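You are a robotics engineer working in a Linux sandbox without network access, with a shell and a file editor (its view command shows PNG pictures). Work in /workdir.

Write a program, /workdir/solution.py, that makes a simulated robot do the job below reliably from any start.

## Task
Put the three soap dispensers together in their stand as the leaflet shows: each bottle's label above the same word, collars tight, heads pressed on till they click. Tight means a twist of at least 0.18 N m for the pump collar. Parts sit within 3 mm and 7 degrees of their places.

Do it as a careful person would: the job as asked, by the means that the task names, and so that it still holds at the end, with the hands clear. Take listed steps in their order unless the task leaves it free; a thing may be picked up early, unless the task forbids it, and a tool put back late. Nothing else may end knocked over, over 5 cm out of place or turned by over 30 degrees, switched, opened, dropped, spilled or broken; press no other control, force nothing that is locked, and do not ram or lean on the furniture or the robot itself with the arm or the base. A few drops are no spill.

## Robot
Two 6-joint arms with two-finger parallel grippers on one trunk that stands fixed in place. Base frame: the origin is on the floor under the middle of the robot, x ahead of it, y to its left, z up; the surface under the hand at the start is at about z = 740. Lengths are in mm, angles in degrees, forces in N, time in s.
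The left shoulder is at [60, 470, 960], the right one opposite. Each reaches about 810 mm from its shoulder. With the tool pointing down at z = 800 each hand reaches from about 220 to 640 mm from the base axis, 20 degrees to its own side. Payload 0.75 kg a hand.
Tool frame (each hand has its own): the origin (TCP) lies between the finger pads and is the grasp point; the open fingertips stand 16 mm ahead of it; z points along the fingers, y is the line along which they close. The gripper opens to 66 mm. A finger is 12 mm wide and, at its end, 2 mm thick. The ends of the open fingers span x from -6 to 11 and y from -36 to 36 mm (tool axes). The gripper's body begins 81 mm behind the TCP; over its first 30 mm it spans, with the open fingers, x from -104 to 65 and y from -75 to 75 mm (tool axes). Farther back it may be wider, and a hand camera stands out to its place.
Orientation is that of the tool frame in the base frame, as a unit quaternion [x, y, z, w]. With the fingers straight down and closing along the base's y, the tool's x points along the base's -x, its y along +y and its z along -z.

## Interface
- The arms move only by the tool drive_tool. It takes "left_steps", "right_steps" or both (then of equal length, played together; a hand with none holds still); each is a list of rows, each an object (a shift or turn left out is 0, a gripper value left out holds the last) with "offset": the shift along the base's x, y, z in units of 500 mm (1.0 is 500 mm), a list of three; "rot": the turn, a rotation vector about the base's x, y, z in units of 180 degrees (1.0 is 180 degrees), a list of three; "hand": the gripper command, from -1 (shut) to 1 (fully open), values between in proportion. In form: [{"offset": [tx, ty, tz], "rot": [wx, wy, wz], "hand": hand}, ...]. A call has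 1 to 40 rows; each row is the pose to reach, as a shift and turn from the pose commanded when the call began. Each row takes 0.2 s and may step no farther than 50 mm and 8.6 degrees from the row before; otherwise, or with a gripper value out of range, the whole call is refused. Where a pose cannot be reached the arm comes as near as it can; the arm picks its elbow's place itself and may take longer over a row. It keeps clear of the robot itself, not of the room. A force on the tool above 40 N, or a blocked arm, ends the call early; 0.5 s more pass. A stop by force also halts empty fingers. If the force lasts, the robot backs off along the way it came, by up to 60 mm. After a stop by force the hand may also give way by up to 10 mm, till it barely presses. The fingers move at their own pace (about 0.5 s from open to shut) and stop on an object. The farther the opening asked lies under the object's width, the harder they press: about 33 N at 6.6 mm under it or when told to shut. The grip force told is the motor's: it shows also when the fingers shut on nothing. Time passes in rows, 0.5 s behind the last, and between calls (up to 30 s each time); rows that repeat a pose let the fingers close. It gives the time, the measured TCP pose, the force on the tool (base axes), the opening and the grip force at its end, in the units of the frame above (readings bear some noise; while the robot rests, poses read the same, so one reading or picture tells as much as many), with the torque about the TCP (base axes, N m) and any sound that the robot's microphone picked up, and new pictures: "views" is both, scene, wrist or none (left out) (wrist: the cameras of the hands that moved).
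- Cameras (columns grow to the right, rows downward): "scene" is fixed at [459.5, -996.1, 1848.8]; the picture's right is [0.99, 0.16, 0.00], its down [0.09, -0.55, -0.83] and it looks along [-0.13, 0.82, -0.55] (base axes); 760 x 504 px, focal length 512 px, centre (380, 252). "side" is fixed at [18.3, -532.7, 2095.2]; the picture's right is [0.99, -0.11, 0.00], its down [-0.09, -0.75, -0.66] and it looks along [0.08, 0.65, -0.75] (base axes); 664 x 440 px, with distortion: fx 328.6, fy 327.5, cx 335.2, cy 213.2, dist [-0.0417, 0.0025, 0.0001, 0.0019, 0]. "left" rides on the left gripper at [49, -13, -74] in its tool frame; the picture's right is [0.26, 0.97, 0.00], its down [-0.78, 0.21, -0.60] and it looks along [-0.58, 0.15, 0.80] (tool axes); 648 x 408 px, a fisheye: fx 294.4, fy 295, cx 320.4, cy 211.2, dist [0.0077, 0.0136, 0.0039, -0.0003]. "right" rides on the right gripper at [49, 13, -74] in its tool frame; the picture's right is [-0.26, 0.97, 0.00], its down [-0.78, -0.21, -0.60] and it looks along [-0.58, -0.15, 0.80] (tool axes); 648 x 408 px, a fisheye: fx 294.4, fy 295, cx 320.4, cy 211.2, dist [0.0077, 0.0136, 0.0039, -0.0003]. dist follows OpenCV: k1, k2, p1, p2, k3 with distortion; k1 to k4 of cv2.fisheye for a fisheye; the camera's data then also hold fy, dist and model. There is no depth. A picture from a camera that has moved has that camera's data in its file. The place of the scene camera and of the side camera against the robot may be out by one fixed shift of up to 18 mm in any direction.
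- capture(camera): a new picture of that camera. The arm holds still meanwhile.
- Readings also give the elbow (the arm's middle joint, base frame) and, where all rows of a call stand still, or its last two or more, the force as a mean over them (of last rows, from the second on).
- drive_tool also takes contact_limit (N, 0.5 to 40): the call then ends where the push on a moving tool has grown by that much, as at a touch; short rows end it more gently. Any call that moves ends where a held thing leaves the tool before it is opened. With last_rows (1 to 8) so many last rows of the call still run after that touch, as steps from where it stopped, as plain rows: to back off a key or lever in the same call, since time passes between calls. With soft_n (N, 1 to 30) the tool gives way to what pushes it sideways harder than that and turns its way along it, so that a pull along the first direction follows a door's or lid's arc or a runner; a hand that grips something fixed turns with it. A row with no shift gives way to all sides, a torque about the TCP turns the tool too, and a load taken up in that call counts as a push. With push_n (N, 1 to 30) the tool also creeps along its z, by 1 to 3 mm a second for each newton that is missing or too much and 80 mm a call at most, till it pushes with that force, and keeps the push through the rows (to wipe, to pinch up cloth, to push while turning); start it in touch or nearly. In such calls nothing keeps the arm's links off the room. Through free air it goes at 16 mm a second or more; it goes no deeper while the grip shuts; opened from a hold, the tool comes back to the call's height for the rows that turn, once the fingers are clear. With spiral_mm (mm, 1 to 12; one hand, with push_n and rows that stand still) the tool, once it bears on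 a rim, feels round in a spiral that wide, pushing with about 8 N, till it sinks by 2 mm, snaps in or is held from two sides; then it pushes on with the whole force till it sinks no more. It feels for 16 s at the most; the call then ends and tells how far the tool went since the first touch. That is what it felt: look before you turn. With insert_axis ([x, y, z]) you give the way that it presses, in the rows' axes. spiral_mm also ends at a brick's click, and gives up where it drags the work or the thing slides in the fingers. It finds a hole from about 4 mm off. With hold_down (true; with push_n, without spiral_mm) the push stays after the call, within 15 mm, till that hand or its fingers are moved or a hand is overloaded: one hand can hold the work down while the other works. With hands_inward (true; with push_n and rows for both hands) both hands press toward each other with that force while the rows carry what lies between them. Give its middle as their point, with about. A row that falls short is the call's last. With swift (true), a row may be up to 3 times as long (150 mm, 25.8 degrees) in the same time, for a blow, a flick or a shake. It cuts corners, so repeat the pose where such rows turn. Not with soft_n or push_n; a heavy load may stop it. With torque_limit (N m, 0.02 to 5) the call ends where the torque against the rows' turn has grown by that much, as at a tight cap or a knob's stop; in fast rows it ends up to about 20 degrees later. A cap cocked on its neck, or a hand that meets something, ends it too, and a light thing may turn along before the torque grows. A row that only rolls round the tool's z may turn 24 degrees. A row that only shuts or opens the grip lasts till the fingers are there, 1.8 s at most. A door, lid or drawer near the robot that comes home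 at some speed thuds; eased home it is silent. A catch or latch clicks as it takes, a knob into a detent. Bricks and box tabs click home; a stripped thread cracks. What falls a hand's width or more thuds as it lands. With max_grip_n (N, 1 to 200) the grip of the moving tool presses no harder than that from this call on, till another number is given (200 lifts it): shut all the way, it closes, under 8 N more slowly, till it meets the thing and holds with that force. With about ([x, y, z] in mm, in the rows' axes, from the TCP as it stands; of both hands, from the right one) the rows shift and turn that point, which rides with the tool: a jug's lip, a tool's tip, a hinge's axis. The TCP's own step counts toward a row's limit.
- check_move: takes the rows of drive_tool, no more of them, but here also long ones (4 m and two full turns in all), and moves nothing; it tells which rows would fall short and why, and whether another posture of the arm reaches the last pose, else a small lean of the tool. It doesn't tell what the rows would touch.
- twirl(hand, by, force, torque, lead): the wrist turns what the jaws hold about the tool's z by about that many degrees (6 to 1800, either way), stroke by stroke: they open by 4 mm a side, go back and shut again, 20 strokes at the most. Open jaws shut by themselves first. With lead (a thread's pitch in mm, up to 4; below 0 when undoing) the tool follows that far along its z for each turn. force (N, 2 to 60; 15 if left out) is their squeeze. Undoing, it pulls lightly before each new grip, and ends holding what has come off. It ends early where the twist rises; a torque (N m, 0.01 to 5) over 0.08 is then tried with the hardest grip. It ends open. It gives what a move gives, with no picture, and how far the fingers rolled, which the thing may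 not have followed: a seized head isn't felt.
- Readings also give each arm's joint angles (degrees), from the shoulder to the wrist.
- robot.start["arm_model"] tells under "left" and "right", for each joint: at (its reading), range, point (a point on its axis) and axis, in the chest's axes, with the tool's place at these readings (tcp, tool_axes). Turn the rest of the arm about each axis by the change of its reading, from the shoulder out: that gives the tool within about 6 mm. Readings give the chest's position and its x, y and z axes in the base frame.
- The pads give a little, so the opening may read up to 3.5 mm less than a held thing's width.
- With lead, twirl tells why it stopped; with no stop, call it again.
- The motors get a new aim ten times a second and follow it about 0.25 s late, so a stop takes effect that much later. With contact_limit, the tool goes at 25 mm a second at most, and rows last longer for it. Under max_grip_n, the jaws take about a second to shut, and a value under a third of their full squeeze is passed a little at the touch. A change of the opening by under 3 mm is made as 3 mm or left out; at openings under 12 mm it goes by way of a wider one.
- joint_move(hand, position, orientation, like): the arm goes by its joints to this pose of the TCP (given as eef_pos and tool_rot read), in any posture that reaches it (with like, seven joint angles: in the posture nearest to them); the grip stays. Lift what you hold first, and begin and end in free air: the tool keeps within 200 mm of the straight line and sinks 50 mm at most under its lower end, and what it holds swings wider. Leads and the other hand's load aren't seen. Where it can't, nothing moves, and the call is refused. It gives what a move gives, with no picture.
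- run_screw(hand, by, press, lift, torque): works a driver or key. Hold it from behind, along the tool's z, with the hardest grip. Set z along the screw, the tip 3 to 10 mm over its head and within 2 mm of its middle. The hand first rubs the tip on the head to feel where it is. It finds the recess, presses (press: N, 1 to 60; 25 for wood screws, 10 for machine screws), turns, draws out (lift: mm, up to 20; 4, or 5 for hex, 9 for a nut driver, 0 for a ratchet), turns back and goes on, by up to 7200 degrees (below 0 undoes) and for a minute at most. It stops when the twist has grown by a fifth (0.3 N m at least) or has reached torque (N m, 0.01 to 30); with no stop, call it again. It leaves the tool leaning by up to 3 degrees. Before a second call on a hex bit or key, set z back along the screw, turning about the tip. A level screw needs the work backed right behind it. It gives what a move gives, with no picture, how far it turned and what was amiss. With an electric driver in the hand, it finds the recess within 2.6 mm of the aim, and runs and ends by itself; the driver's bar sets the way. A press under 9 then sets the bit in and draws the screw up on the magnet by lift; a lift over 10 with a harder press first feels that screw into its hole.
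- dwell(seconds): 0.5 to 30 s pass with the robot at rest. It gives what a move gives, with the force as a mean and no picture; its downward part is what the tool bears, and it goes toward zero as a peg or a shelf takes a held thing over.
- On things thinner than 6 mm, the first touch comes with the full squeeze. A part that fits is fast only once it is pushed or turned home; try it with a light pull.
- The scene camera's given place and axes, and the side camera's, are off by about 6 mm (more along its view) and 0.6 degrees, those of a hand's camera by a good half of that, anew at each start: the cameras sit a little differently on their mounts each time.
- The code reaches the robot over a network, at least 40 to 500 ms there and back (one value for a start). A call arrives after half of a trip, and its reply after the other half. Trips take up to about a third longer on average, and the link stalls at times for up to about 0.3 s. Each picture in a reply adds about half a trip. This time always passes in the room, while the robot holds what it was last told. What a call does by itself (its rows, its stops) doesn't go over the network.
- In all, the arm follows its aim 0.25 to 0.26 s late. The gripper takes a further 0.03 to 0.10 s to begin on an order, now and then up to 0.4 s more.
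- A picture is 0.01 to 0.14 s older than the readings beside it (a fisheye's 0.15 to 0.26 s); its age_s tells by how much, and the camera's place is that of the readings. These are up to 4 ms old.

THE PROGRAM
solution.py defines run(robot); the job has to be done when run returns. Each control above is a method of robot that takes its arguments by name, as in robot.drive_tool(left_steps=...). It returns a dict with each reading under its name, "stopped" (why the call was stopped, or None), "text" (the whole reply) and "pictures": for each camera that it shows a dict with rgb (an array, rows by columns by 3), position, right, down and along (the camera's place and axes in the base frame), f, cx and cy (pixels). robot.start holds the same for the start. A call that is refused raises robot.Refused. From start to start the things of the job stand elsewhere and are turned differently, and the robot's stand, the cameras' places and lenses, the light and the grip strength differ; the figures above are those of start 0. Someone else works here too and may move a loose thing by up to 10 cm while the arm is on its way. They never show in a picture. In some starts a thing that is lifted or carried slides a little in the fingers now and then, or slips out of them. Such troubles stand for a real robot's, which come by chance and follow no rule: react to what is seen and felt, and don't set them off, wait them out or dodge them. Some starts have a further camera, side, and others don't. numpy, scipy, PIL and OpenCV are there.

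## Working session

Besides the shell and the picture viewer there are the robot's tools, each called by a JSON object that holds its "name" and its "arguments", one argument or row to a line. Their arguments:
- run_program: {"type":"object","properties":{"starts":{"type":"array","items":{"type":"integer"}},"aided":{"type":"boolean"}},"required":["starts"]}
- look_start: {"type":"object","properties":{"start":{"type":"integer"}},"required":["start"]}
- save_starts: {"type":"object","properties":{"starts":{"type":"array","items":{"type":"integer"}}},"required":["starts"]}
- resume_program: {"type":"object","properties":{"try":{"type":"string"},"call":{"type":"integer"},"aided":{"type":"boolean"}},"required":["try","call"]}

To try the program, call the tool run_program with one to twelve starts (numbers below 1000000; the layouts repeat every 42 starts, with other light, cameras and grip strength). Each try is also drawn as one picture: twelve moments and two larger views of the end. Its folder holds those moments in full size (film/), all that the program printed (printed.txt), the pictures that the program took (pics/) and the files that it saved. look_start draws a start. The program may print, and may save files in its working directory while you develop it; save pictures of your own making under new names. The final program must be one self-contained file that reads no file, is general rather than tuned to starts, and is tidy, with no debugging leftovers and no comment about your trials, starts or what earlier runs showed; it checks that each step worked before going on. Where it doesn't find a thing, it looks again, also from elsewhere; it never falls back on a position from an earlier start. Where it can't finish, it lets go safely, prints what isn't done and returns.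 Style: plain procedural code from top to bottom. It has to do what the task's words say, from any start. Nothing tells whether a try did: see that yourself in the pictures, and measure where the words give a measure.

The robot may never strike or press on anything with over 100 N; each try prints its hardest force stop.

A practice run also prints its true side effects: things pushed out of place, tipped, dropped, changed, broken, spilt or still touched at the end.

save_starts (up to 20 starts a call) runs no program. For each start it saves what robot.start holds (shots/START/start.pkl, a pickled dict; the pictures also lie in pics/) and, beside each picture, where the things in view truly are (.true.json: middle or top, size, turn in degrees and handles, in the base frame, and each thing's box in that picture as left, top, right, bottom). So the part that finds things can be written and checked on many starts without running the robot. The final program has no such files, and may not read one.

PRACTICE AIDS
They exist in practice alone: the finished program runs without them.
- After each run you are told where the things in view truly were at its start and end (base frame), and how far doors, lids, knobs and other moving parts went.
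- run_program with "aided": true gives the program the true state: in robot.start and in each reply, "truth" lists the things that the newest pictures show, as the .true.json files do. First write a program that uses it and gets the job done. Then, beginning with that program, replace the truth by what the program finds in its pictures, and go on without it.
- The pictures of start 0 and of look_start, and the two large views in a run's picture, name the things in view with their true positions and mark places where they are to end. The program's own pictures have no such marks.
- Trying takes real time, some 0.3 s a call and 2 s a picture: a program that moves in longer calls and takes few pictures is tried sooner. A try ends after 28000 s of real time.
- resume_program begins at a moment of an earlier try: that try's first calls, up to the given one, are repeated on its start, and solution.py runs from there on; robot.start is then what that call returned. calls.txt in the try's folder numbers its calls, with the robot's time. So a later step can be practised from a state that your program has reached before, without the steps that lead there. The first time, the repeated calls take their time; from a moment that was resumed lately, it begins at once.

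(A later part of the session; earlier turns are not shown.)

```bash
cd /workdir; mkdir -p tools view; cat > tools/tab.py <<'E'
import json,glob,pickle,numpy as np
for s in list(range(46))+[84,85]:
    d=pickle.load(open(f'shots/{s}/start.pkl','rb'))
    t=json.load(open(f'shots/{s}/pics/000_scene.true.json'))['things']
    o=[]
    for n in ['dispenser stand','orange dispenser bottle','green dispenser bottle','blue dispenser bottle','soap pump']:
        for x in t:
            if x['name']==n:
                o.append('%s(%d,%d,%d y%d t%d)'%(n[:2],*x['centre'],x['yaw'],x['tilt']));break
    print(s,len(t),' '.join(o), list(d['pictures']), np.round(d['pictures']['scene']['position']), d['pictures']['scene']['f'])
E
python3 tools/tab.py
python3 - <<'E'
from PIL import Image
for k in range(0,42,12):
    M=Image.new('RGB',(760*3,504*4))
    for i in range(12):
        if k+i<46: M.paste(Image.open(f'/workdir/shots/{k+i}/pics/000_scene.png'),((i%3)*760,(i//3)*504))
    M.save(f'/workdir/view/scene{k}.png')
E
```

```text
0 16 di(570,168,769 y-107 t0) or(432,260,805 y-178 t0) gr(601,712,765 y-17 t90) bl(611,353,805 y-168 t0) so(543,-43,816 y-90 t0) ['scene', 'right', 'left', 'side'] [ 460. -996. 1849.] 511.6
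1 16 di(466,189,769 y-101 t0) or(374,397,805 y-17 t0) gr(608,681,765 y-81 t90) bl(587,471,805 y-105 t0) so(549,-55,816 y-90 t0) ['scene', 'right', 'left', 'side'] [  581. -1044.  1511.] 653.2
2 16 di(520,138,769 y-91 t0) or(365,310,805 y166 t0) gr(476,319,805 y75 t0) bl(566,468,805 y-104 t0) so(556,-97,816 y-91 t0) ['scene', 'right', 'left', 'side'] [-348. -716. 2075.] 450.4
3 16 di(504,-15,769 y-90 t0) or(448,291,805 y82 t0) gr(608,391,805 y138 t0) bl(545,306,805 y-145 t0) so(545,-250,816 y-90 t0) ['scene', 'right', 'left', 'side'] [ -535. -1160.  2059.] 613.8
4 16 di(506,247,769 y86 t0) or(324,329,805 y-13 t0) gr(508,526,805 y162 t0) bl(381,564,805 y-168 t0) so(552,-25,816 y-91 t0) ['scene', 'right', 'left', 'side'] [ 339. -805. 1234.] 635.4
5 16 di(463,-73,769 y-91 t0) or(363,97,805 y-80 t0) gr(464,458,765 y1 t90) bl(563,33,805 y-125 t0) so(499,-308,816 y-91 t0) ['scene', 'right', 'left', 'side'] [ -129. -1438.  1312.] 692.4
6 16 di(477,-34,769 y-92 t0) or(299,42,805 y-108 t0) gr(380,384,805 y105 t0) bl(561,265,805 y-22 t0) so(509,-270,816 y-92 t0) ['scene', 'right', 'left', 'side'] [-404. -725. 2196.] 442.6
7 16 di(512,159,769 y-91 t0) or(375,505,805 y52 t0) gr(543,588,805 y149 t0) bl(333,337,805 y145 t0) so(547,-77,816 y-91 t0) ['scene', 'right', 'left', 'side'] [ 492. -871. 2129.] 438.2
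8 16 di(595,260,769 y97 t0) or(428,495,805 y13 t0) gr(530,517,805 y-31 t0) bl(352,490,805 y-64 t0) so(548,-58,816 y-90 t0) ['scene', 'right', 'left', 'side'] [  -52. -1196.  1298.] 692.4
9 16 di(510,112,769 y-90 t0) or(613,255,805 y46 t0) gr(571,544,805 y176 t0) bl(588,437,805 y-58 t0) so(548,-124,816 y-90 t0) ['scene', 'right', 'left', 'side'] [  293. -1204.  1488.] 692.4
10 16 di(511,99,769 y0 t0) or(571,590,805 y24 t0) gr(573,495,805 y59 t0) bl(331,509,805 y-2 t0) so(568,-47,816 y-89 t0) ['scene', 'right', 'left', 'side'] [-174. -973. 2126.] 553.5
11 16 di(445,70,769 y73 t0) or(436,410,805 y65 t0) gr(466,513,805 y55 t0) bl(557,452,805 y-69 t0) so(505,-159,816 y-91 t0) ['scene', 'right', 'left', 'side'] [  -35. -1071.  1321.] 572.8
12 16 di(519,221,769 y-92 t0) or(522,466,805 y-177 t0) gr(415,621,805 y-132 t0) bl(361,483,805 y-82 t0) so(549,-15,816 y-92 t0) ['scene', 'right', 'left', 'side'] [  25. -856. 1228.] 598.1
13 16 di(529,39,769 y94 t0) or(619,120,805 y98 t0) gr(472,602,765 y-71 t90) bl(353,162,805 y152 t0) so(547,-158,816 y-90 t0) ['scene', 'right', 'left', 'side'] [-214. -536. 2147.] 439.1
14 16 di(516,4,769 y-91 t0) or(322,128,805 y145 t0) gr(473,401,805 y-174 t0) bl(494,191,805 y147 t0) so(554,-231,816 y-91 t0) ['scene', 'right', 'left', 'side'] [  132. -1031.  1251.] 630.5
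15 16 di(612,137,769 y-89 t0) or(351,432,805 y-148 t0) gr(490,318,805 y6 t0) bl(466,616,805 y-121 t0) so(566,-58,816 y-90 t0) ['scene', 'right', 'left', 'side'] [ -96. -447. 2135.] 410.0
16 16 di(523,95,769 y-89 t0) or(332,358,805 y-38 t0) gr(447,494,805 y-136 t0) bl(442,358,805 y-2 t0) so(568,-139,816 y-89 t0) ['scene', 'right', 'left', 'side'] [  537. -1187.  1448.] 692.4
17 16 di(522,-23,769 y95 t0) or(374,-134,805 y145 t0) gr(612,186,794 y180 t45) bl(396,343,805 y-162 t0) so(507,-278,816 y-89 t0) ['scene', 'right', 'left', 'side'] [  259. -1390.  1342.] 692.4
18 16 di(520,178,769 y-91 t0) or(407,239,805 y-19 t0) gr(356,441,805 y-22 t0) bl(400,534,805 y-91 t0) so(557,-58,816 y-91 t0) ['scene', 'right', 'left', 'side'] [ 669. -800. 1360.] 466.4
19 16 di(515,-20,769 y-90 t0) or(610,0,805 y119 t0) gr(558,286,805 y156 t0) bl(417,370,805 y19 t0) so(555,-255,816 y-90 t0) ['scene', 'right', 'left', 'side'] [  398. -1338.  1300.] 692.4
20 16 di(521,22,769 y-88 t0) or(318,258,805 y140 t0) gr(482,394,805 y-130 t0) bl(620,410,805 y-125 t0) so(568,-212,816 y-88 t0) ['scene', 'right', 'left', 'side'] [ 340. -949. 1216.] 680.7
21 16 di(585,99,769 y102 t0) or(559,557,765 y-177 t90) gr(408,456,805 y139 t0) bl(579,330,805 y132 t0) so(560,-197,816 y-91 t0) ['scene', 'right', 'left', 'side'] [ 483. -910. 2132.] 443.7
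22 16 di(565,214,769 y-89 t0) or(446,272,805 y97 t0) gr(461,601,805 y-61 t0) bl(672,395,805 y169 t0) so(610,-20,816 y-89 t0) ['scene', 'right', 'left', 'side'] [-338. -454. 2180.] 467.5
23 16 di(517,-17,769 y-91 t0) or(619,340,805 y177 t0) gr(442,396,805 y-46 t0) bl(387,299,805 y-94 t0) so(554,-253,816 y-91 t0) ['scene', 'right', 'left', 'side'] [   55. -1044.  1281.] 599.8
24 16 di(476,330,769 y-84 t0) or(318,533,805 y129 t0) gr(583,660,805 y22 t0) bl(612,441,805 y-28 t0) so(543,27,816 y-90 t0) ['scene', 'right', 'left', 'side'] [ 558. -977. 1545.] 596.8
25 16 di(517,63,769 y-92 t0) or(618,87,805 y81 t0) gr(391,303,805 y58 t0) bl(507,361,805 y-51 t0) so(550,-173,816 y-92 t0) ['scene', 'right', 'left', 'side'] [-428. -544. 2238.] 460.2
26 16 di(518,-13,769 y-89 t0) or(500,185,805 y-144 t0) gr(619,268,805 y73 t0) bl(462,397,805 y-152 t0) so(561,-247,816 y-89 t0) ['scene', 'right', 'left', 'side'] [  319. -1017.  1409.] 510.4
27 16 di(510,157,769 y-90 t0) or(604,325,805 y-151 t0) gr(512,544,805 y-19 t0) bl(539,452,805 y-84 t0) so(551,-78,816 y-90 t0) ['scene', 'right', 'left', 'side'] [-460. -599. 2032.] 471.8
28 16 di(509,80,769 y-89 t0) or(314,79,805 y-75 t0) gr(479,548,800 y46 t15) bl(455,386,805 y-112 t0) so(552,-154,816 y-89 t0) ['scene', 'right', 'left', 'side'] [  353. -1215.  1379.] 692.4
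29 16 di(556,207,769 y115 t0) or(565,513,805 y100 t0) gr(522,696,765 y-24 t90) bl(463,391,805 y78 t0) so(556,-55,816 y-89 t0) ['scene', 'right', 'left', 'side'] [  -72. -1312.  1405.] 692.4
30 16 di(564,120,769 y-92 t0) or(655,196,805 y73 t0) gr(374,391,805 y-143 t0) bl(616,522,805 y47 t0) so(597,-117,816 y-92 t0) ['scene', 'right', 'left', 'side'] [ -151. -1304.  1272.] 692.4
31 16 di(512,-76,768 y-179 t1) or(581,363,805 y122 t0) gr(618,120,805 y71 t0) bl(496,91,805 y10 t0) so(546,-274,816 y-90 t0) ['scene', 'right', 'left', 'side'] [   80. -1020.  1374.] 612.5
32 16 di(417,202,769 y5 t0) or(422,564,805 y145 t0) gr(347,436,805 y93 t0) bl(618,381,805 y62 t0) so(561,-66,816 y-90 t0) ['scene', 'right', 'left', 'side'] [ 309. -900. 1302.] 559.5
33 16 di(558,135,769 y-90 t0) or(654,87,805 y70 t0) gr(496,574,805 y-91 t0) bl(419,444,805 y-126 t0) so(598,-100,816 y-90 t0) ['scene', 'right', 'left', 'side'] [ -102. -1248.  1506.] 692.4
34 16 di(516,120,769 y-92 t0) or(308,203,805 y101 t0) gr(612,242,805 y6 t0) bl(586,352,805 y-157 t0) so(548,-116,816 y-92 t0) ['scene', 'right', 'left', 'side'] [ -117. -1281.  1588.] 692.4
35 16 di(521,149,769 y-92 t0) or(470,579,805 y-81 t0) gr(517,665,765 y129 t90) bl(616,268,805 y125 t0) so(552,-87,816 y-92 t0) ['scene', 'right', 'left', 'side'] [-822. -710. 1408.] 415.5
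36 16 di(509,68,769 y-89 t0) or(547,468,805 y102 t0) gr(512,354,805 y-54 t0) bl(664,174,795 y0 t42) so(554,-166,816 y-89 t0) ['scene', 'right', 'left', 'side'] [   64. -1011.  1327.] 638.0
37 16 di(514,-67,769 y-89 t0) or(516,145,805 y-167 t0) gr(584,351,805 y78 t0) bl(604,187,805 y66 t0) so(557,-302,816 y-89 t0) ['scene', 'right', 'left', 'side'] [ -154. -1057.  2251.] 503.4
38 16 di(515,-20,769 y-90 t0) or(622,-45,805 y-84 t0) gr(508,416,805 y43 t0) bl(626,155,805 y-163 t0) so(555,-255,816 y-90 t0) ['scene', 'right', 'left', 'side'] [-1028.  -541.  1906.] 402.7
39 16 di(523,208,769 y-89 t0) or(307,333,805 y-4 t0) gr(595,599,805 y30 t0) bl(613,511,805 y-14 t0) so(566,-26,816 y-89 t0) ['scene', 'right', 'left', 'side'] [-487. -959. 2084.] 594.4
40 16 di(516,85,769 y-89 t0) or(615,33,805 y-102 t0) gr(311,371,805 y173 t0) bl(489,276,805 y-78 t0) so(559,-150,816 y-89 t0) ['scene', 'right', 'left', 'side'] [ -346. -1310.  1555.] 621.3
41 16 di(474,91,769 y-92 t0) or(293,106,805 y135 t0) gr(333,360,805 y129 t0) bl(498,601,765 y-17 t90) so(505,-145,816 y-92 t0) ['scene', 'right', 'left', 'side'] [-1062.  -810.  2105.] 526.7
42 16 di(570,168,769 y-107 t0) or(432,260,805 y-178 t0) gr(601,711,765 y-17 t90) bl(611,353,805 y-168 t0) so(542,-44,816 y-90 t0) ['scene', 'right', 'left', 'side'] [  93. -853. 1418.] 692.4
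43 16 di(466,189,769 y-101 t0) or(374,397,805 y-17 t0) gr(608,681,765 y-81 t90) bl(587,471,805 y-105 t0) so(549,-55,816 y-90 t0) ['scene', 'right', 'left', 'side'] [ 162. -830. 1321.] 601.9
44 16 di(520,138,769 y-91 t0) or(365,310,805 y166 t0) gr(476,319,805 y75 t0) bl(566,468,805 y-104 t0) so(556,-97,816 y-91 t0) ['scene', 'right', 'left', 'side'] [   99. -1036.  1319.] 606.3
45 16 di(504,-16,769 y-90 t0) or(448,291,805 y82 t0) gr(608,391,805 y138 t0) bl(545,306,805 y-145 t0) so(545,-250,816 y-90 t0) ['scene', 'right', 'left', 'side'] [  699. -1372.  2280.] 545.4
84 16 di(570,168,769 y-107 t0) or(432,260,805 y-178 t0) gr(601,712,765 y-17 t90) bl(611,353,805 y-168 t0) so(543,-43,816 y-90 t0) ['scene', 'right', 'left', 'side'] [-1468.  -945.  2213.] 607.9
85 16 di(466,189,769 y-101 t0) or(374,397,805 y-17 t0) gr(608,680,765 y-81 t90) bl(587,471,805 y-105 t0) so(549,-55,816 y-90 t0) ['scene', 'right', 'left', 'side'] [ 681. -995. 1549.] 623.2
```

View /workdir/view/scene0.png

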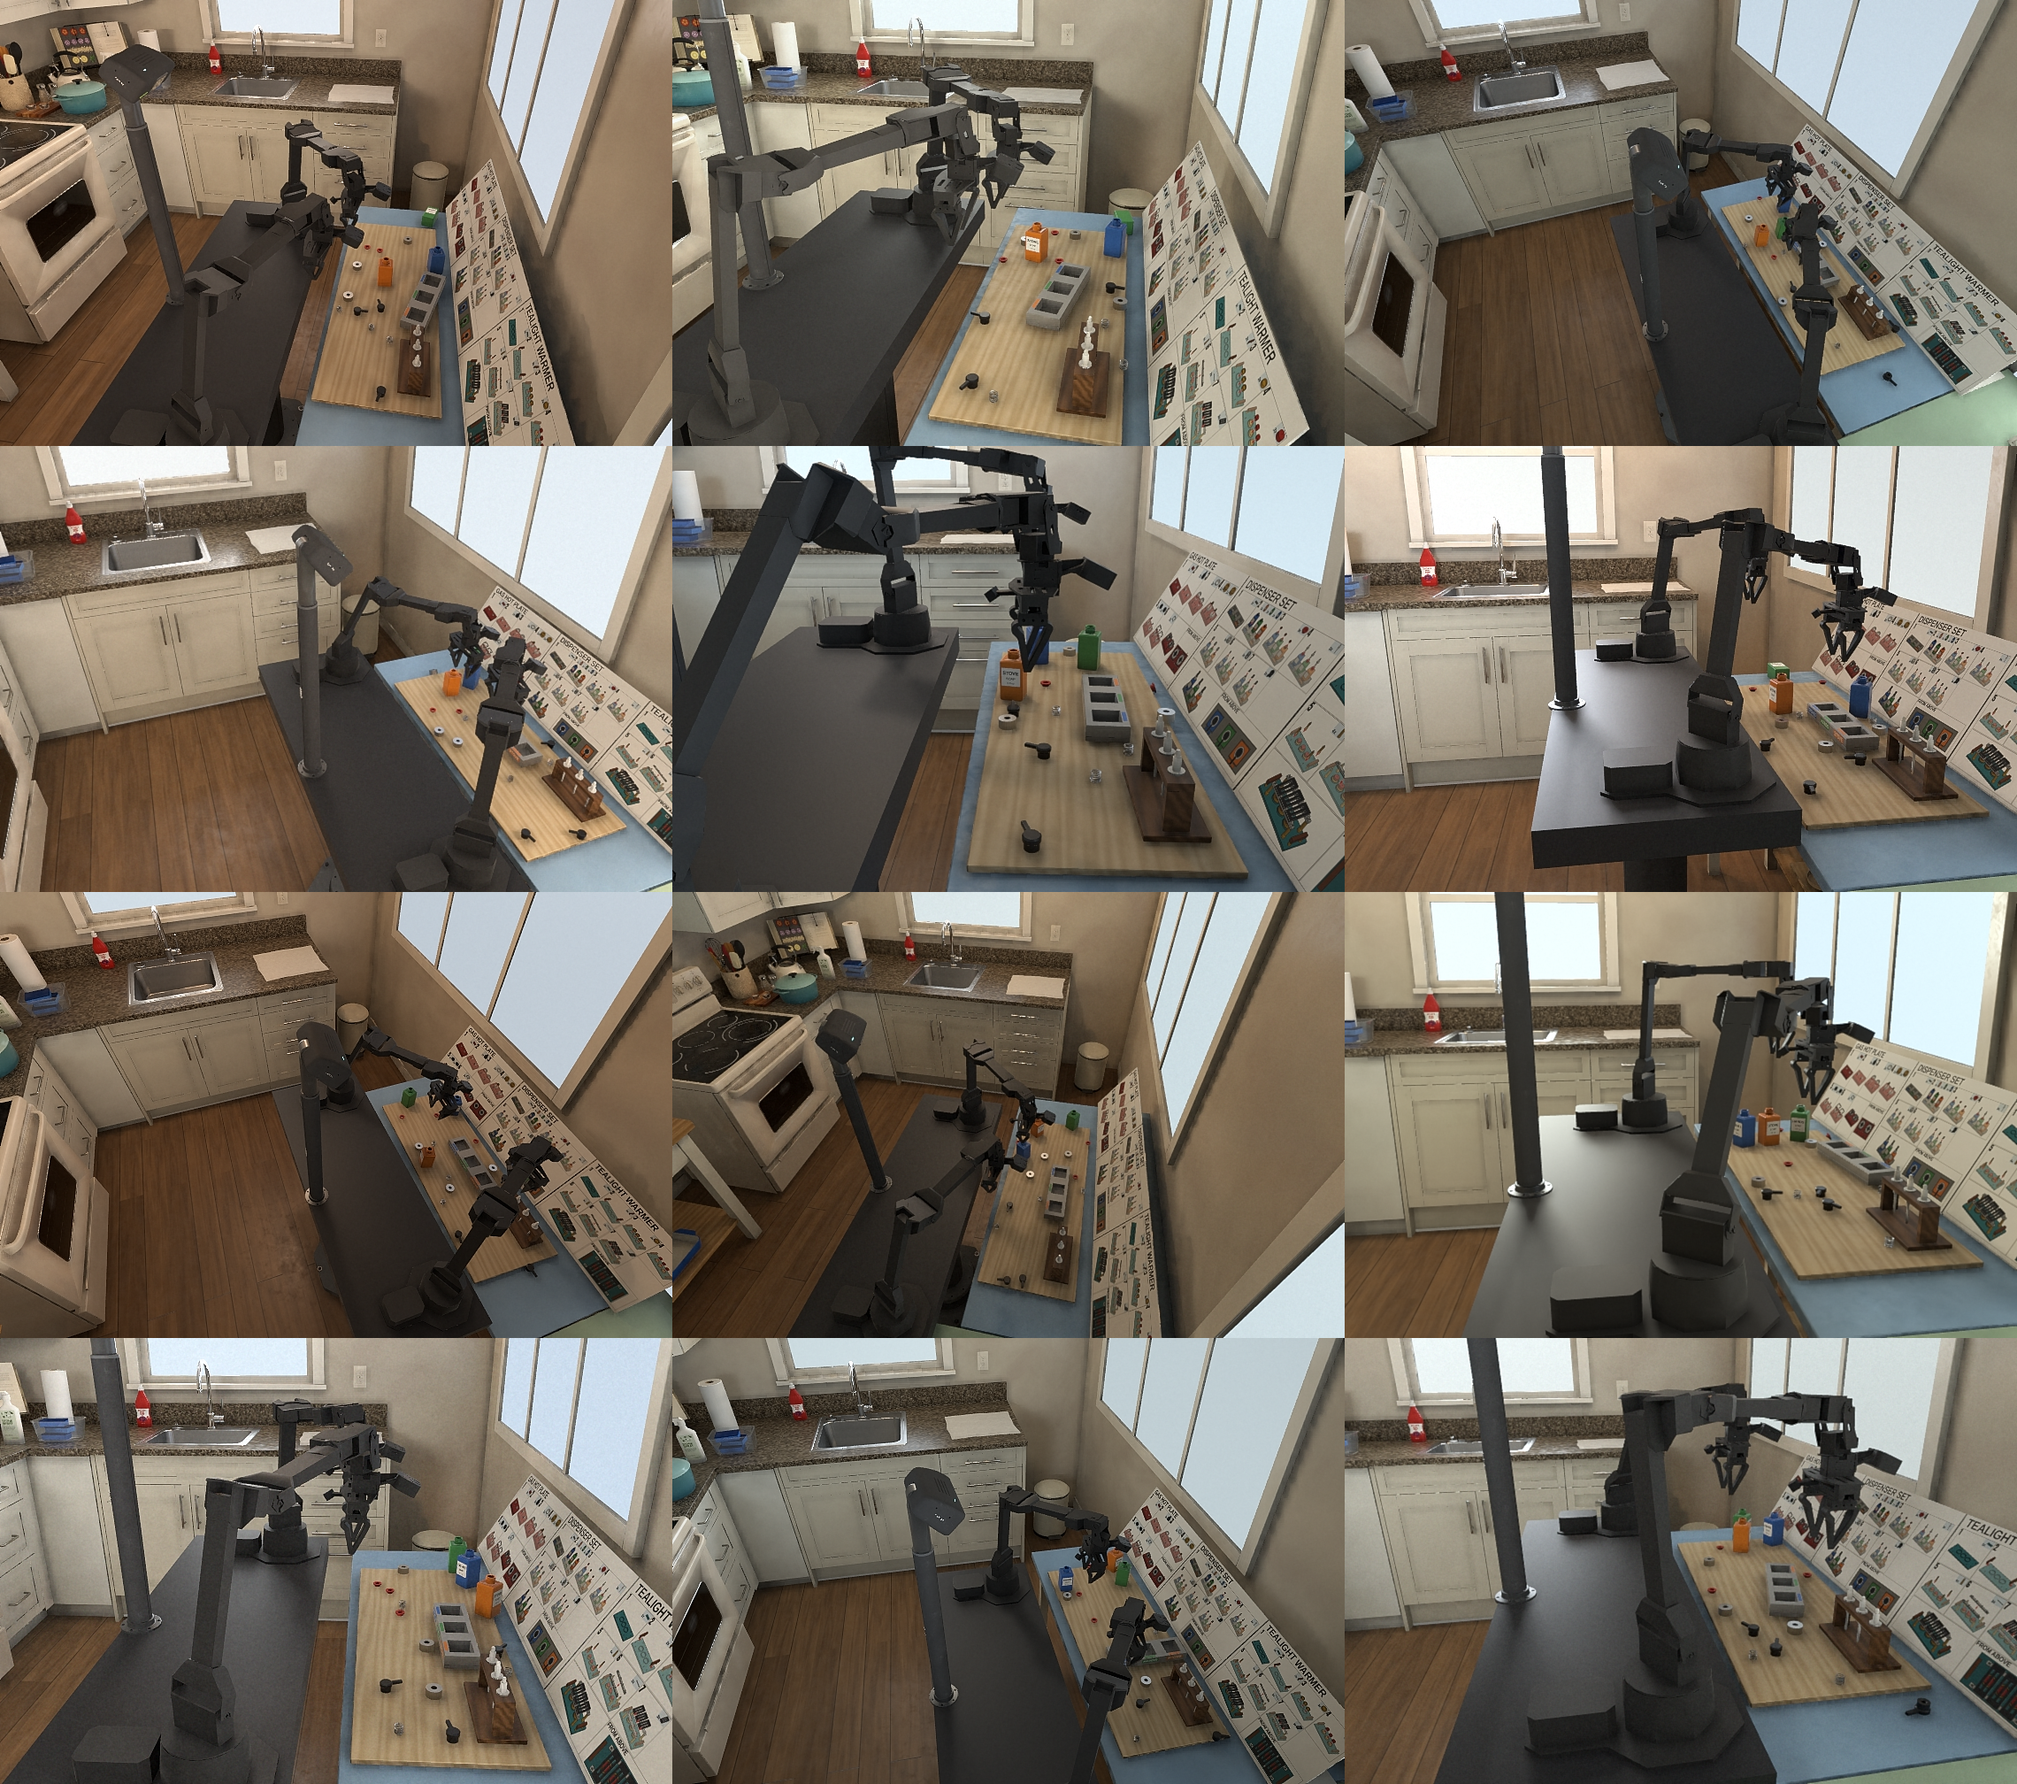

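```bash
cd /workdir; cat > tools/base0.py <<'E'
import numpy as np, pickle, time
from scipy.spatial.transform import Rotation as Rot
DOWN = np.array([[-1.,0,0],[0,1,0],[0,0,-1]])
def rz(a): return Rot.from_euler('z',a,degrees=True).as_matrix()
def ry(a): return Rot.from_euler('y',a,degrees=True).as_matrix()
def rx(a): return Rot.from_euler('x',a,degrees=True).as_matrix()
S={}
def init(robot):
    S['r']=robot; S['last']=robot.start
    for h in ('left','right'):
        S[h]=[np.array(robot.start[h+'_eef_pos']),Rot.from_quat(robot.start[h+'_tool_rot']).as_matrix()]
def pose(h):
    l=S['last']; return np.array(l[h+'_eef_pos']),Rot.from_quat(l[h+'_tool_rot']).as_matrix()
def go(h,p,R,hand=None,step=35,ang=7,**kw):
    p0,R0=S[h]; p=np.array(p,float)
    rv=Rot.from_matrix(R@R0.T).as_rotvec(degrees=True)
    n=int(max(1,np.ceil(np.linalg.norm(p-p0)/step),np.ceil(np.linalg.norm(rv)/ang)))
    rows=[dict(offset=list((p-p0)*i/n/500),rot=list(rv*i/n/180)) for i in range(1,n+1)]
    if hand is not None:
        for r in rows: r['hand']=hand
    o=S['r'].drive_tool(**{h+'_steps':rows},**kw)
    S['last']=o; S[h]=[p,R]
    q,Q=pose(h)
    print(h,'cmd',np.round(p,1),'err',np.round(q-p,1),np.round(Rot.from_matrix(Q@R.T).as_rotvec(degrees=True),1),'F',o[h+'_ft_force'],'T',o[h+'_wrist_torque'],'op',o[h+'_opening'],'j',o[h+'_joint angles'],o['stopped'],'t',o['clock'])
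    return o
E
cat tools/base0.py > solution.py; cat >> solution.py <<'E'
def run(robot):
    init(robot)
    go('right',[300,-350,1080],DOWN)
    for y,z,pt in [(250,1100,25),(150,1100,25),(50,1100,25),(200,1020,25),(100,1020,25),(200,940,25),(100,940,25)]:
        o=go('left',[600+ (z-940)*0.45,y,z],ry(-pt)@DOWN,views='wrist')
    print(o['text'])
    print(o.keys())
    print(robot.capture(camera='left').keys())
    print(robot.check_move(left_steps=[dict(offset=[0.5,0,0])]))
E
```

```text
(no output)
```

{"name": "run_program", "arguments": {
  "starts": [0],
  "aided": true
}}

```text
start 0: the program ran to its end; ended at 15 s after 10 calls; force stops 0; side effects: none; picture: runs/005_start0/film.png
truly, at the start (base frame, mm): dispenser stand middle [570.0, 168.0, 769.0], turned -107.0 degrees; blue dispenser bottle middle [611.0, 353.0, 805.0], turned -168.0 degrees; neck seal middle [350.0, 453.0, 756.0], turned 12.0 degrees; soap pump middle [543.0, -43.0, 816.0], turned -90.0 degrees; pump spring middle [293.0, 94.0, 760.0], turned -61.0 degrees; green dispenser bottle middle [601.0, 712.0, 765.0], turned -17.0 degrees; neck seal middle [416.0, 357.0, 756.0], turned -39.0 degrees; soap pump middle [542.0, -98.0, 816.0], turned -90.0 degrees; pump spring middle [466.0, -13.0, 760.0], turned -67.0 degrees; orange dispenser bottle middle [432.0, 260.0, 805.0], turned -178.0 degrees; neck seal middle [401.0, 439.0, 756.0], turned -73.0 degrees; soap pump middle [542.0, -153.0, 816.0], turned -90.0 degrees; pump spring middle [405.0, 31.0, 760.0], turned -5.0 degrees; pump collar middle [325.0, 326.0, 761.0], turned -8.0 degrees; pump head middle [425.0, 129.0, 762.0], turned -161.0 degrees; pump collar middle [508.0, 519.0, 761.0], turned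 137.0 degrees
truly, at the end (base frame, mm): dispenser stand middle [570.0, 168.0, 769.0], turned -107.0 degrees; blue dispenser bottle middle [611.0, 353.0, 805.0], turned -168.0 degrees; neck seal middle [350.0, 453.0, 756.0], turned 12.0 degrees; soap pump middle [543.0, -43.0, 816.0], turned -90.0 degrees; pump spring middle [293.0, 94.0, 760.0], turned -61.0 degrees; green dispenser bottle middle [601.0, 712.0, 765.0], turned -17.0 degrees; neck seal middle [416.0, 357.0, 756.0], turned -39.0 degrees; soap pump middle [542.0, -98.0, 816.0], turned -90.0 degrees; pump spring middle [466.0, -13.0, 760.0], turned -67.0 degrees; orange dispenser bottle middle [432.0, 260.0, 805.0], turned -178.0 degrees; neck seal middle [401.0, 439.0, 756.0], turned -73.0 degrees; soap pump middle [542.0, -153.0, 816.0], turned -90.0 degrees; pump spring middle [405.0, 31.0, 760.0], turned -5.0 degrees; pump collar middle [325.0, 326.0, 761.0], turned -8.0 degrees; pump head middle [425.0, 129.0, 762.0], turned -161.0 degrees; pump collar middle [508.0, 519.0, 761.0], turned 137.0 degrees
 reaches the last pose from here)', 'left hand would fall short': 'row 1 (row 1: the arm is stretched; short by 77.0 mm and 0.0 degrees; no clear posture reaches the last pose from here)', 'truth': [{'name': 'dispenser stand', 'centre': [570.0, 168.0, 769.0], 'size': [270.0, 80.0, 34.0], 'yaw': -107.0, 'tilt': 0, 'foot_top_z': [752.0, 786.0]}, {'name': 'blue dispenser bottle', 'centre': [611.0, 353.0, 805.0], 'size': [50.0, 50.0, 107.0], 'yaw': -168.0, 'tilt': 0, 'foot_top_z': [752.0, 859.0]}, {'name': 'neck seal', 'centre': [350.0, 453.0, 756.0], 'size': [24.0, 24.0, 9.0], 'yaw': 12.0, 'tilt': 0, 'foot_top_z': [752.0, 761.0]}, {'name': 'soap pump', 'centre': [543.0, -43.0, 816.0], 'size': [23.0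, 23.0, 105.0], 'yaw': -90.0, 'tilt': 0, 'foot_top_z': [764.0, 869.0]}, {'name': 'pump spring', 'centre': [293.0, 94.0, 760.0], 'size': [18.0, 17.0, 16.0], 'yaw': -61.0, 'tilt': 0, 'foot_top_z': [752.0, 768.0]}, {'name': 'green dispenser bottle', 'centre': [601.0, 712.0, 765.0], 'size': [50.0, 50.0, 107.0], 'yaw': -17.0, 'tilt': 90, 'foot_top_z': [740.0, 790.0]}, {'name': 'neck seal', 'centre': [416.0, 357.0, 756.0], 'size': [24.0, 24.0, 9.0], 'yaw': -39.0, 'tilt': 0, 'foot_top_z': [752.0, 761.0]}, {'name': 'soap pump', 'centre': [542.0, -98.0, 816.0], 'size': [23.0, 23.0, 105.0], 'yaw': -90.0, 'tilt': 0, 'foot_top_z': [764.0, 869.0]}, {'name': 'pump spring', 'centre': [466.0, -13.0, 760.0], 'size': [18.0, 17.0, 16.0], 'yaw': -67.0, 'tilt': 0, 'foot_top_z': [752.0, 768.0]}, {'name': 'orange dispenser bottle', 'centre': [432.0, 260.0, 805.0], 'size': [50.0, 50.0, 107.0], 'yaw': -178.0, 'tilt': 0, 'foot_top_z': [752.0, 859.0]}, {'name': 'neck seal', 'centre': [401.0, 439.0, 756.0], 'size': [24.0, 24.0, 9.0], 'yaw': -73.0, 'tilt': 0, 'foot_top_z': [752.0, 761.0]}, {'name': 'soap pump', 'centre': [542.0, -153.0, 816.0], 'size': [23.0, 23.0, 105.0], 'yaw': -90.0, 'tilt': 0, 'foot_top_z': [764.0, 869.0]}, {'name': 'pump spring', 'centre': [405.0, 31.0, 760.0], 'size': [18.0, 17.0, 16.0], 'yaw': -5.0, 'tilt': 0, 'foot_top_z': [752.0, 768.0]}, {'name': 'pump collar', 'centre': [325.0, 326.0, 761.0], 'size': [34.0, 34.0, 18.0], 'yaw': -8.0, 'tilt': 0, 'foot_top_z': [752.0, 770.0]}, {'name': 'pump head', 'centre': [425.0, 129.0, 762.0], 'size': [26.0, 49.0, 21.0], 'yaw': -161.0, 'tilt': 0, 'foot_top_z': [752.0, 773.0]}, {'name': 'pump collar', 'centre': [508.0, 519.0, 761.0], 'size': [34.0, 34.0, 18.0], 'yaw': 137.0, 'tilt': 0, 'foot_top_z': [752.0, 770.0]}], 'pictures': {}}
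```

```bash
cd /workdir/runs/005_start0; ls -R . ; cut -c1-600 printed.txt; cat calls.txt | cut -c1-200; python3 - <<'E'
from PIL import Image
import glob
fs=sorted(glob.glob('pics/*left.png'))[1:7]
M=Image.new('RGB',(648*3,408*2))
for i,f in enumerate(fs): M.paste(Image.open(f).rotate(180),((i%3)*648,(i//3)*408))
M.save('/workdir/view/a.png')
E
```

```text
.:
calls.txt
film
film.png
pics
printed.txt
solution.py

./film:
00_0s.png
01_0s.png
02_6s.png
03_6s.png
04_6s.png
05_6s.png
06_12s.png
07_12s.png
08_12s.png
09_12s.png
10_15s.png
11_15s.png

./pics:
000_left.json
000_left.png
000_right.json
000_right.png
000_scene.json
000_scene.png
000_side.json
000_side.png
002_left.json
002_left.png
003_left.json
003_left.png
005_left.json
005_left.png
006_left.json
006_left.png
007_left.json
007_left.png
008_left.json
008_left.png
010_left.json
010_left.png
011_left.json
011_left.png
right cmd [ 300. -350. 1080.] err [ 0.8 -1.2  1.9] [ 0.3  0.  -0.2] F [7.4, 3.3, 2.6] T [0.01, -0.24, -0.03] op 66.0 j [26.1, -17.1, 0.0, 103.7, 0.3, 93.3, 26.2] None t 2.3
left cmd [ 672.  250. 1100.] err [-99.5 -24.9 -10.8] [-0.3  7.4 -0.4] F [-9.6, 5.3, -4.3] T [-0.13, -0.11, -0.07] op 66.0 j [28.3, 43.6, 0.0, 17.8, -8.1, 102.7, 25.0] None t 4.8
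left cmd [ 672.  150. 1100.] err [-99.4  73.9 -12.5] [-0.1  7.6 -0.4] F [-7.0, 5.0, -2.6] T [-0.2, -0.22, -0.1] op 66.0 j [28.4, 44.9, 0.0, 15.7, -8.2, 103.8, 25.0] None t 5.9
left cmd [ 672.   50. 1100.] err [-100.5  170.9  -12.7] [-0.   7.6 -0.5] F [-6.7, 4.1, -1.8] T [-0.16, -0.12, -0.09] op 66.0 j [28.8, 45.1, 0.0, 15.3, -8.3, 104.0, 25.1] None t 7.0
left cmd [ 636.  200. 1020.] err [-100.2  168.8  -14.9] [-0.1  8.1 -0. ] F [13.8, -4.0, 1.1] T [0.16, 0.11, 0.02] op 66.0 j [13.6, 14.5, 0.0, 83.1, -4.1, 66.2, 14.6] None t 9.1
left cmd [ 636.  100. 1020.] err [-104.8  168.6  -10.7] [-0.3  7.8 -0.5] F [-11.1, 5.4, -4.1] T [-0.21, -0.16, -0.03] op 66.0 j [25.8, 20.0, 0.0, 74.1, -7.4, 70.2, 26.9] None t 10.7
left cmd [600. 200. 940.] err [-102.   167.3  -14.3] [ 0.   8.4 -0.2] F [11.1, -2.8, -1.2] T [0.15, 0.12, -0.02] op 66.0 j [15.1, 12.2, 0.0, 102.2, -5.5, 49.8, 17.8] None t 12.4
left cmd [600. 100. 940.] err [-106.8  169.3  -10.1] [-0.3  7.6 -0.4] F [-8.7, 5.3, -1.1] T [-0.21, -0.16, -0.04] op 66.0 j [28.1, 16.9, 0.0, 94.4, -9.6, 53.5, 32.3] None t 14.0
clock: 14.0
left_eef_pos: [493.2, 269.3, 929.9]
left_tool_rot: [0.003, 0.988, -0.003, 0.151]
left_ft_force: [-8.7, 5.3, -1.1]
left_wrist_torque: [-0.21, -0.16, -0.04]
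left_opening: 66.0
left_grip_force: 0.2
left_joint angles: [28.1, 16.9, 0.0, 94.4, -9.6, 53.5, 32.3]
left_elbow: [186.8, 402.0, 1229.9]
right_eef_pos: [299.6, -351.7, 1081.4]
right_tool_rot: [0.001, 1.0, 0.003, -0.002]
right_ft_force: [5.3, 2.2, 2.3]
right_wrist_torque: [-0.05, -0.12, 0.04]
right_opening: 66.0
right_grip_force: 0.0
right_joint angles: [26.0, -17.2, 0.0, 104.0, 0.4, 93.3, 26.1]
right_elbow: [31.0, -484.1, 1264.0]
left joints allow a turn about the tool's z of: [200.0, -140.0]
chest position: [-0.2, -0.2, 960.0]
chest axes: [[1.0, 0.0, 0.0], [0.0, 1.0, 0.0], [0.0, 0.0, 1.0]]
dict_keys(['stopped', 'text', 'clock', 'left_eef_pos', 'left_tool_rot', 'left_ft_force', 'left_wrist_torque', 'left_opening', 'left_grip_force', 'left_joint angles', 'left_elbow', 'right_eef_pos', 'right_tool_rot', 'right_ft_force', 'right_wrist_torque', 'right_opening', 'right_grip_force', 'right_joint angles', 'right_elbow', "left joints allow a turn about the tool's z of", 'chest position', 'chest axes', 'truth', 'pictures'])
dict_keys(['stopped', 'text', 'taken', 'truth', 'pictures'])
{'stopped': None, 'text': 'left hand would fall short: row 1 (row 1: the arm is stretched; short by 77.0 mm and 0.0 degrees; no clear posture reaches the last pose from here)', 'left hand would fall short': 'row 1 (row 1: the arm is stretched; short by 77.0 mm and 0.0 degrees; no clear posture reaches the last pose from here)', 'truth': [{'name': 'dispenser stand', 'centre': [570.0, 168.0, 769.0], 'size': [270.0, 80.0, 34.0], 'yaw': -107.0, 'tilt': 0, 'foot_top_z': [752.0, 786.0]}, {'name': 'blue dispenser bottle', 'centre': [611.0, 353.0, 805.0], 'size': [50.0, 50.0, 107.0], 'yaw': -168.0, 't
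1 2.3 s drive_tool
2 4.8 s drive_tool
3 5.9 s drive_tool
4 7.0 s drive_tool
5 9.1 s drive_tool
6 10.7 s drive_tool
7 12.4 s drive_tool
8 14.0 s drive_tool
9 14.4 s capture
10 14.8 s check_move
```

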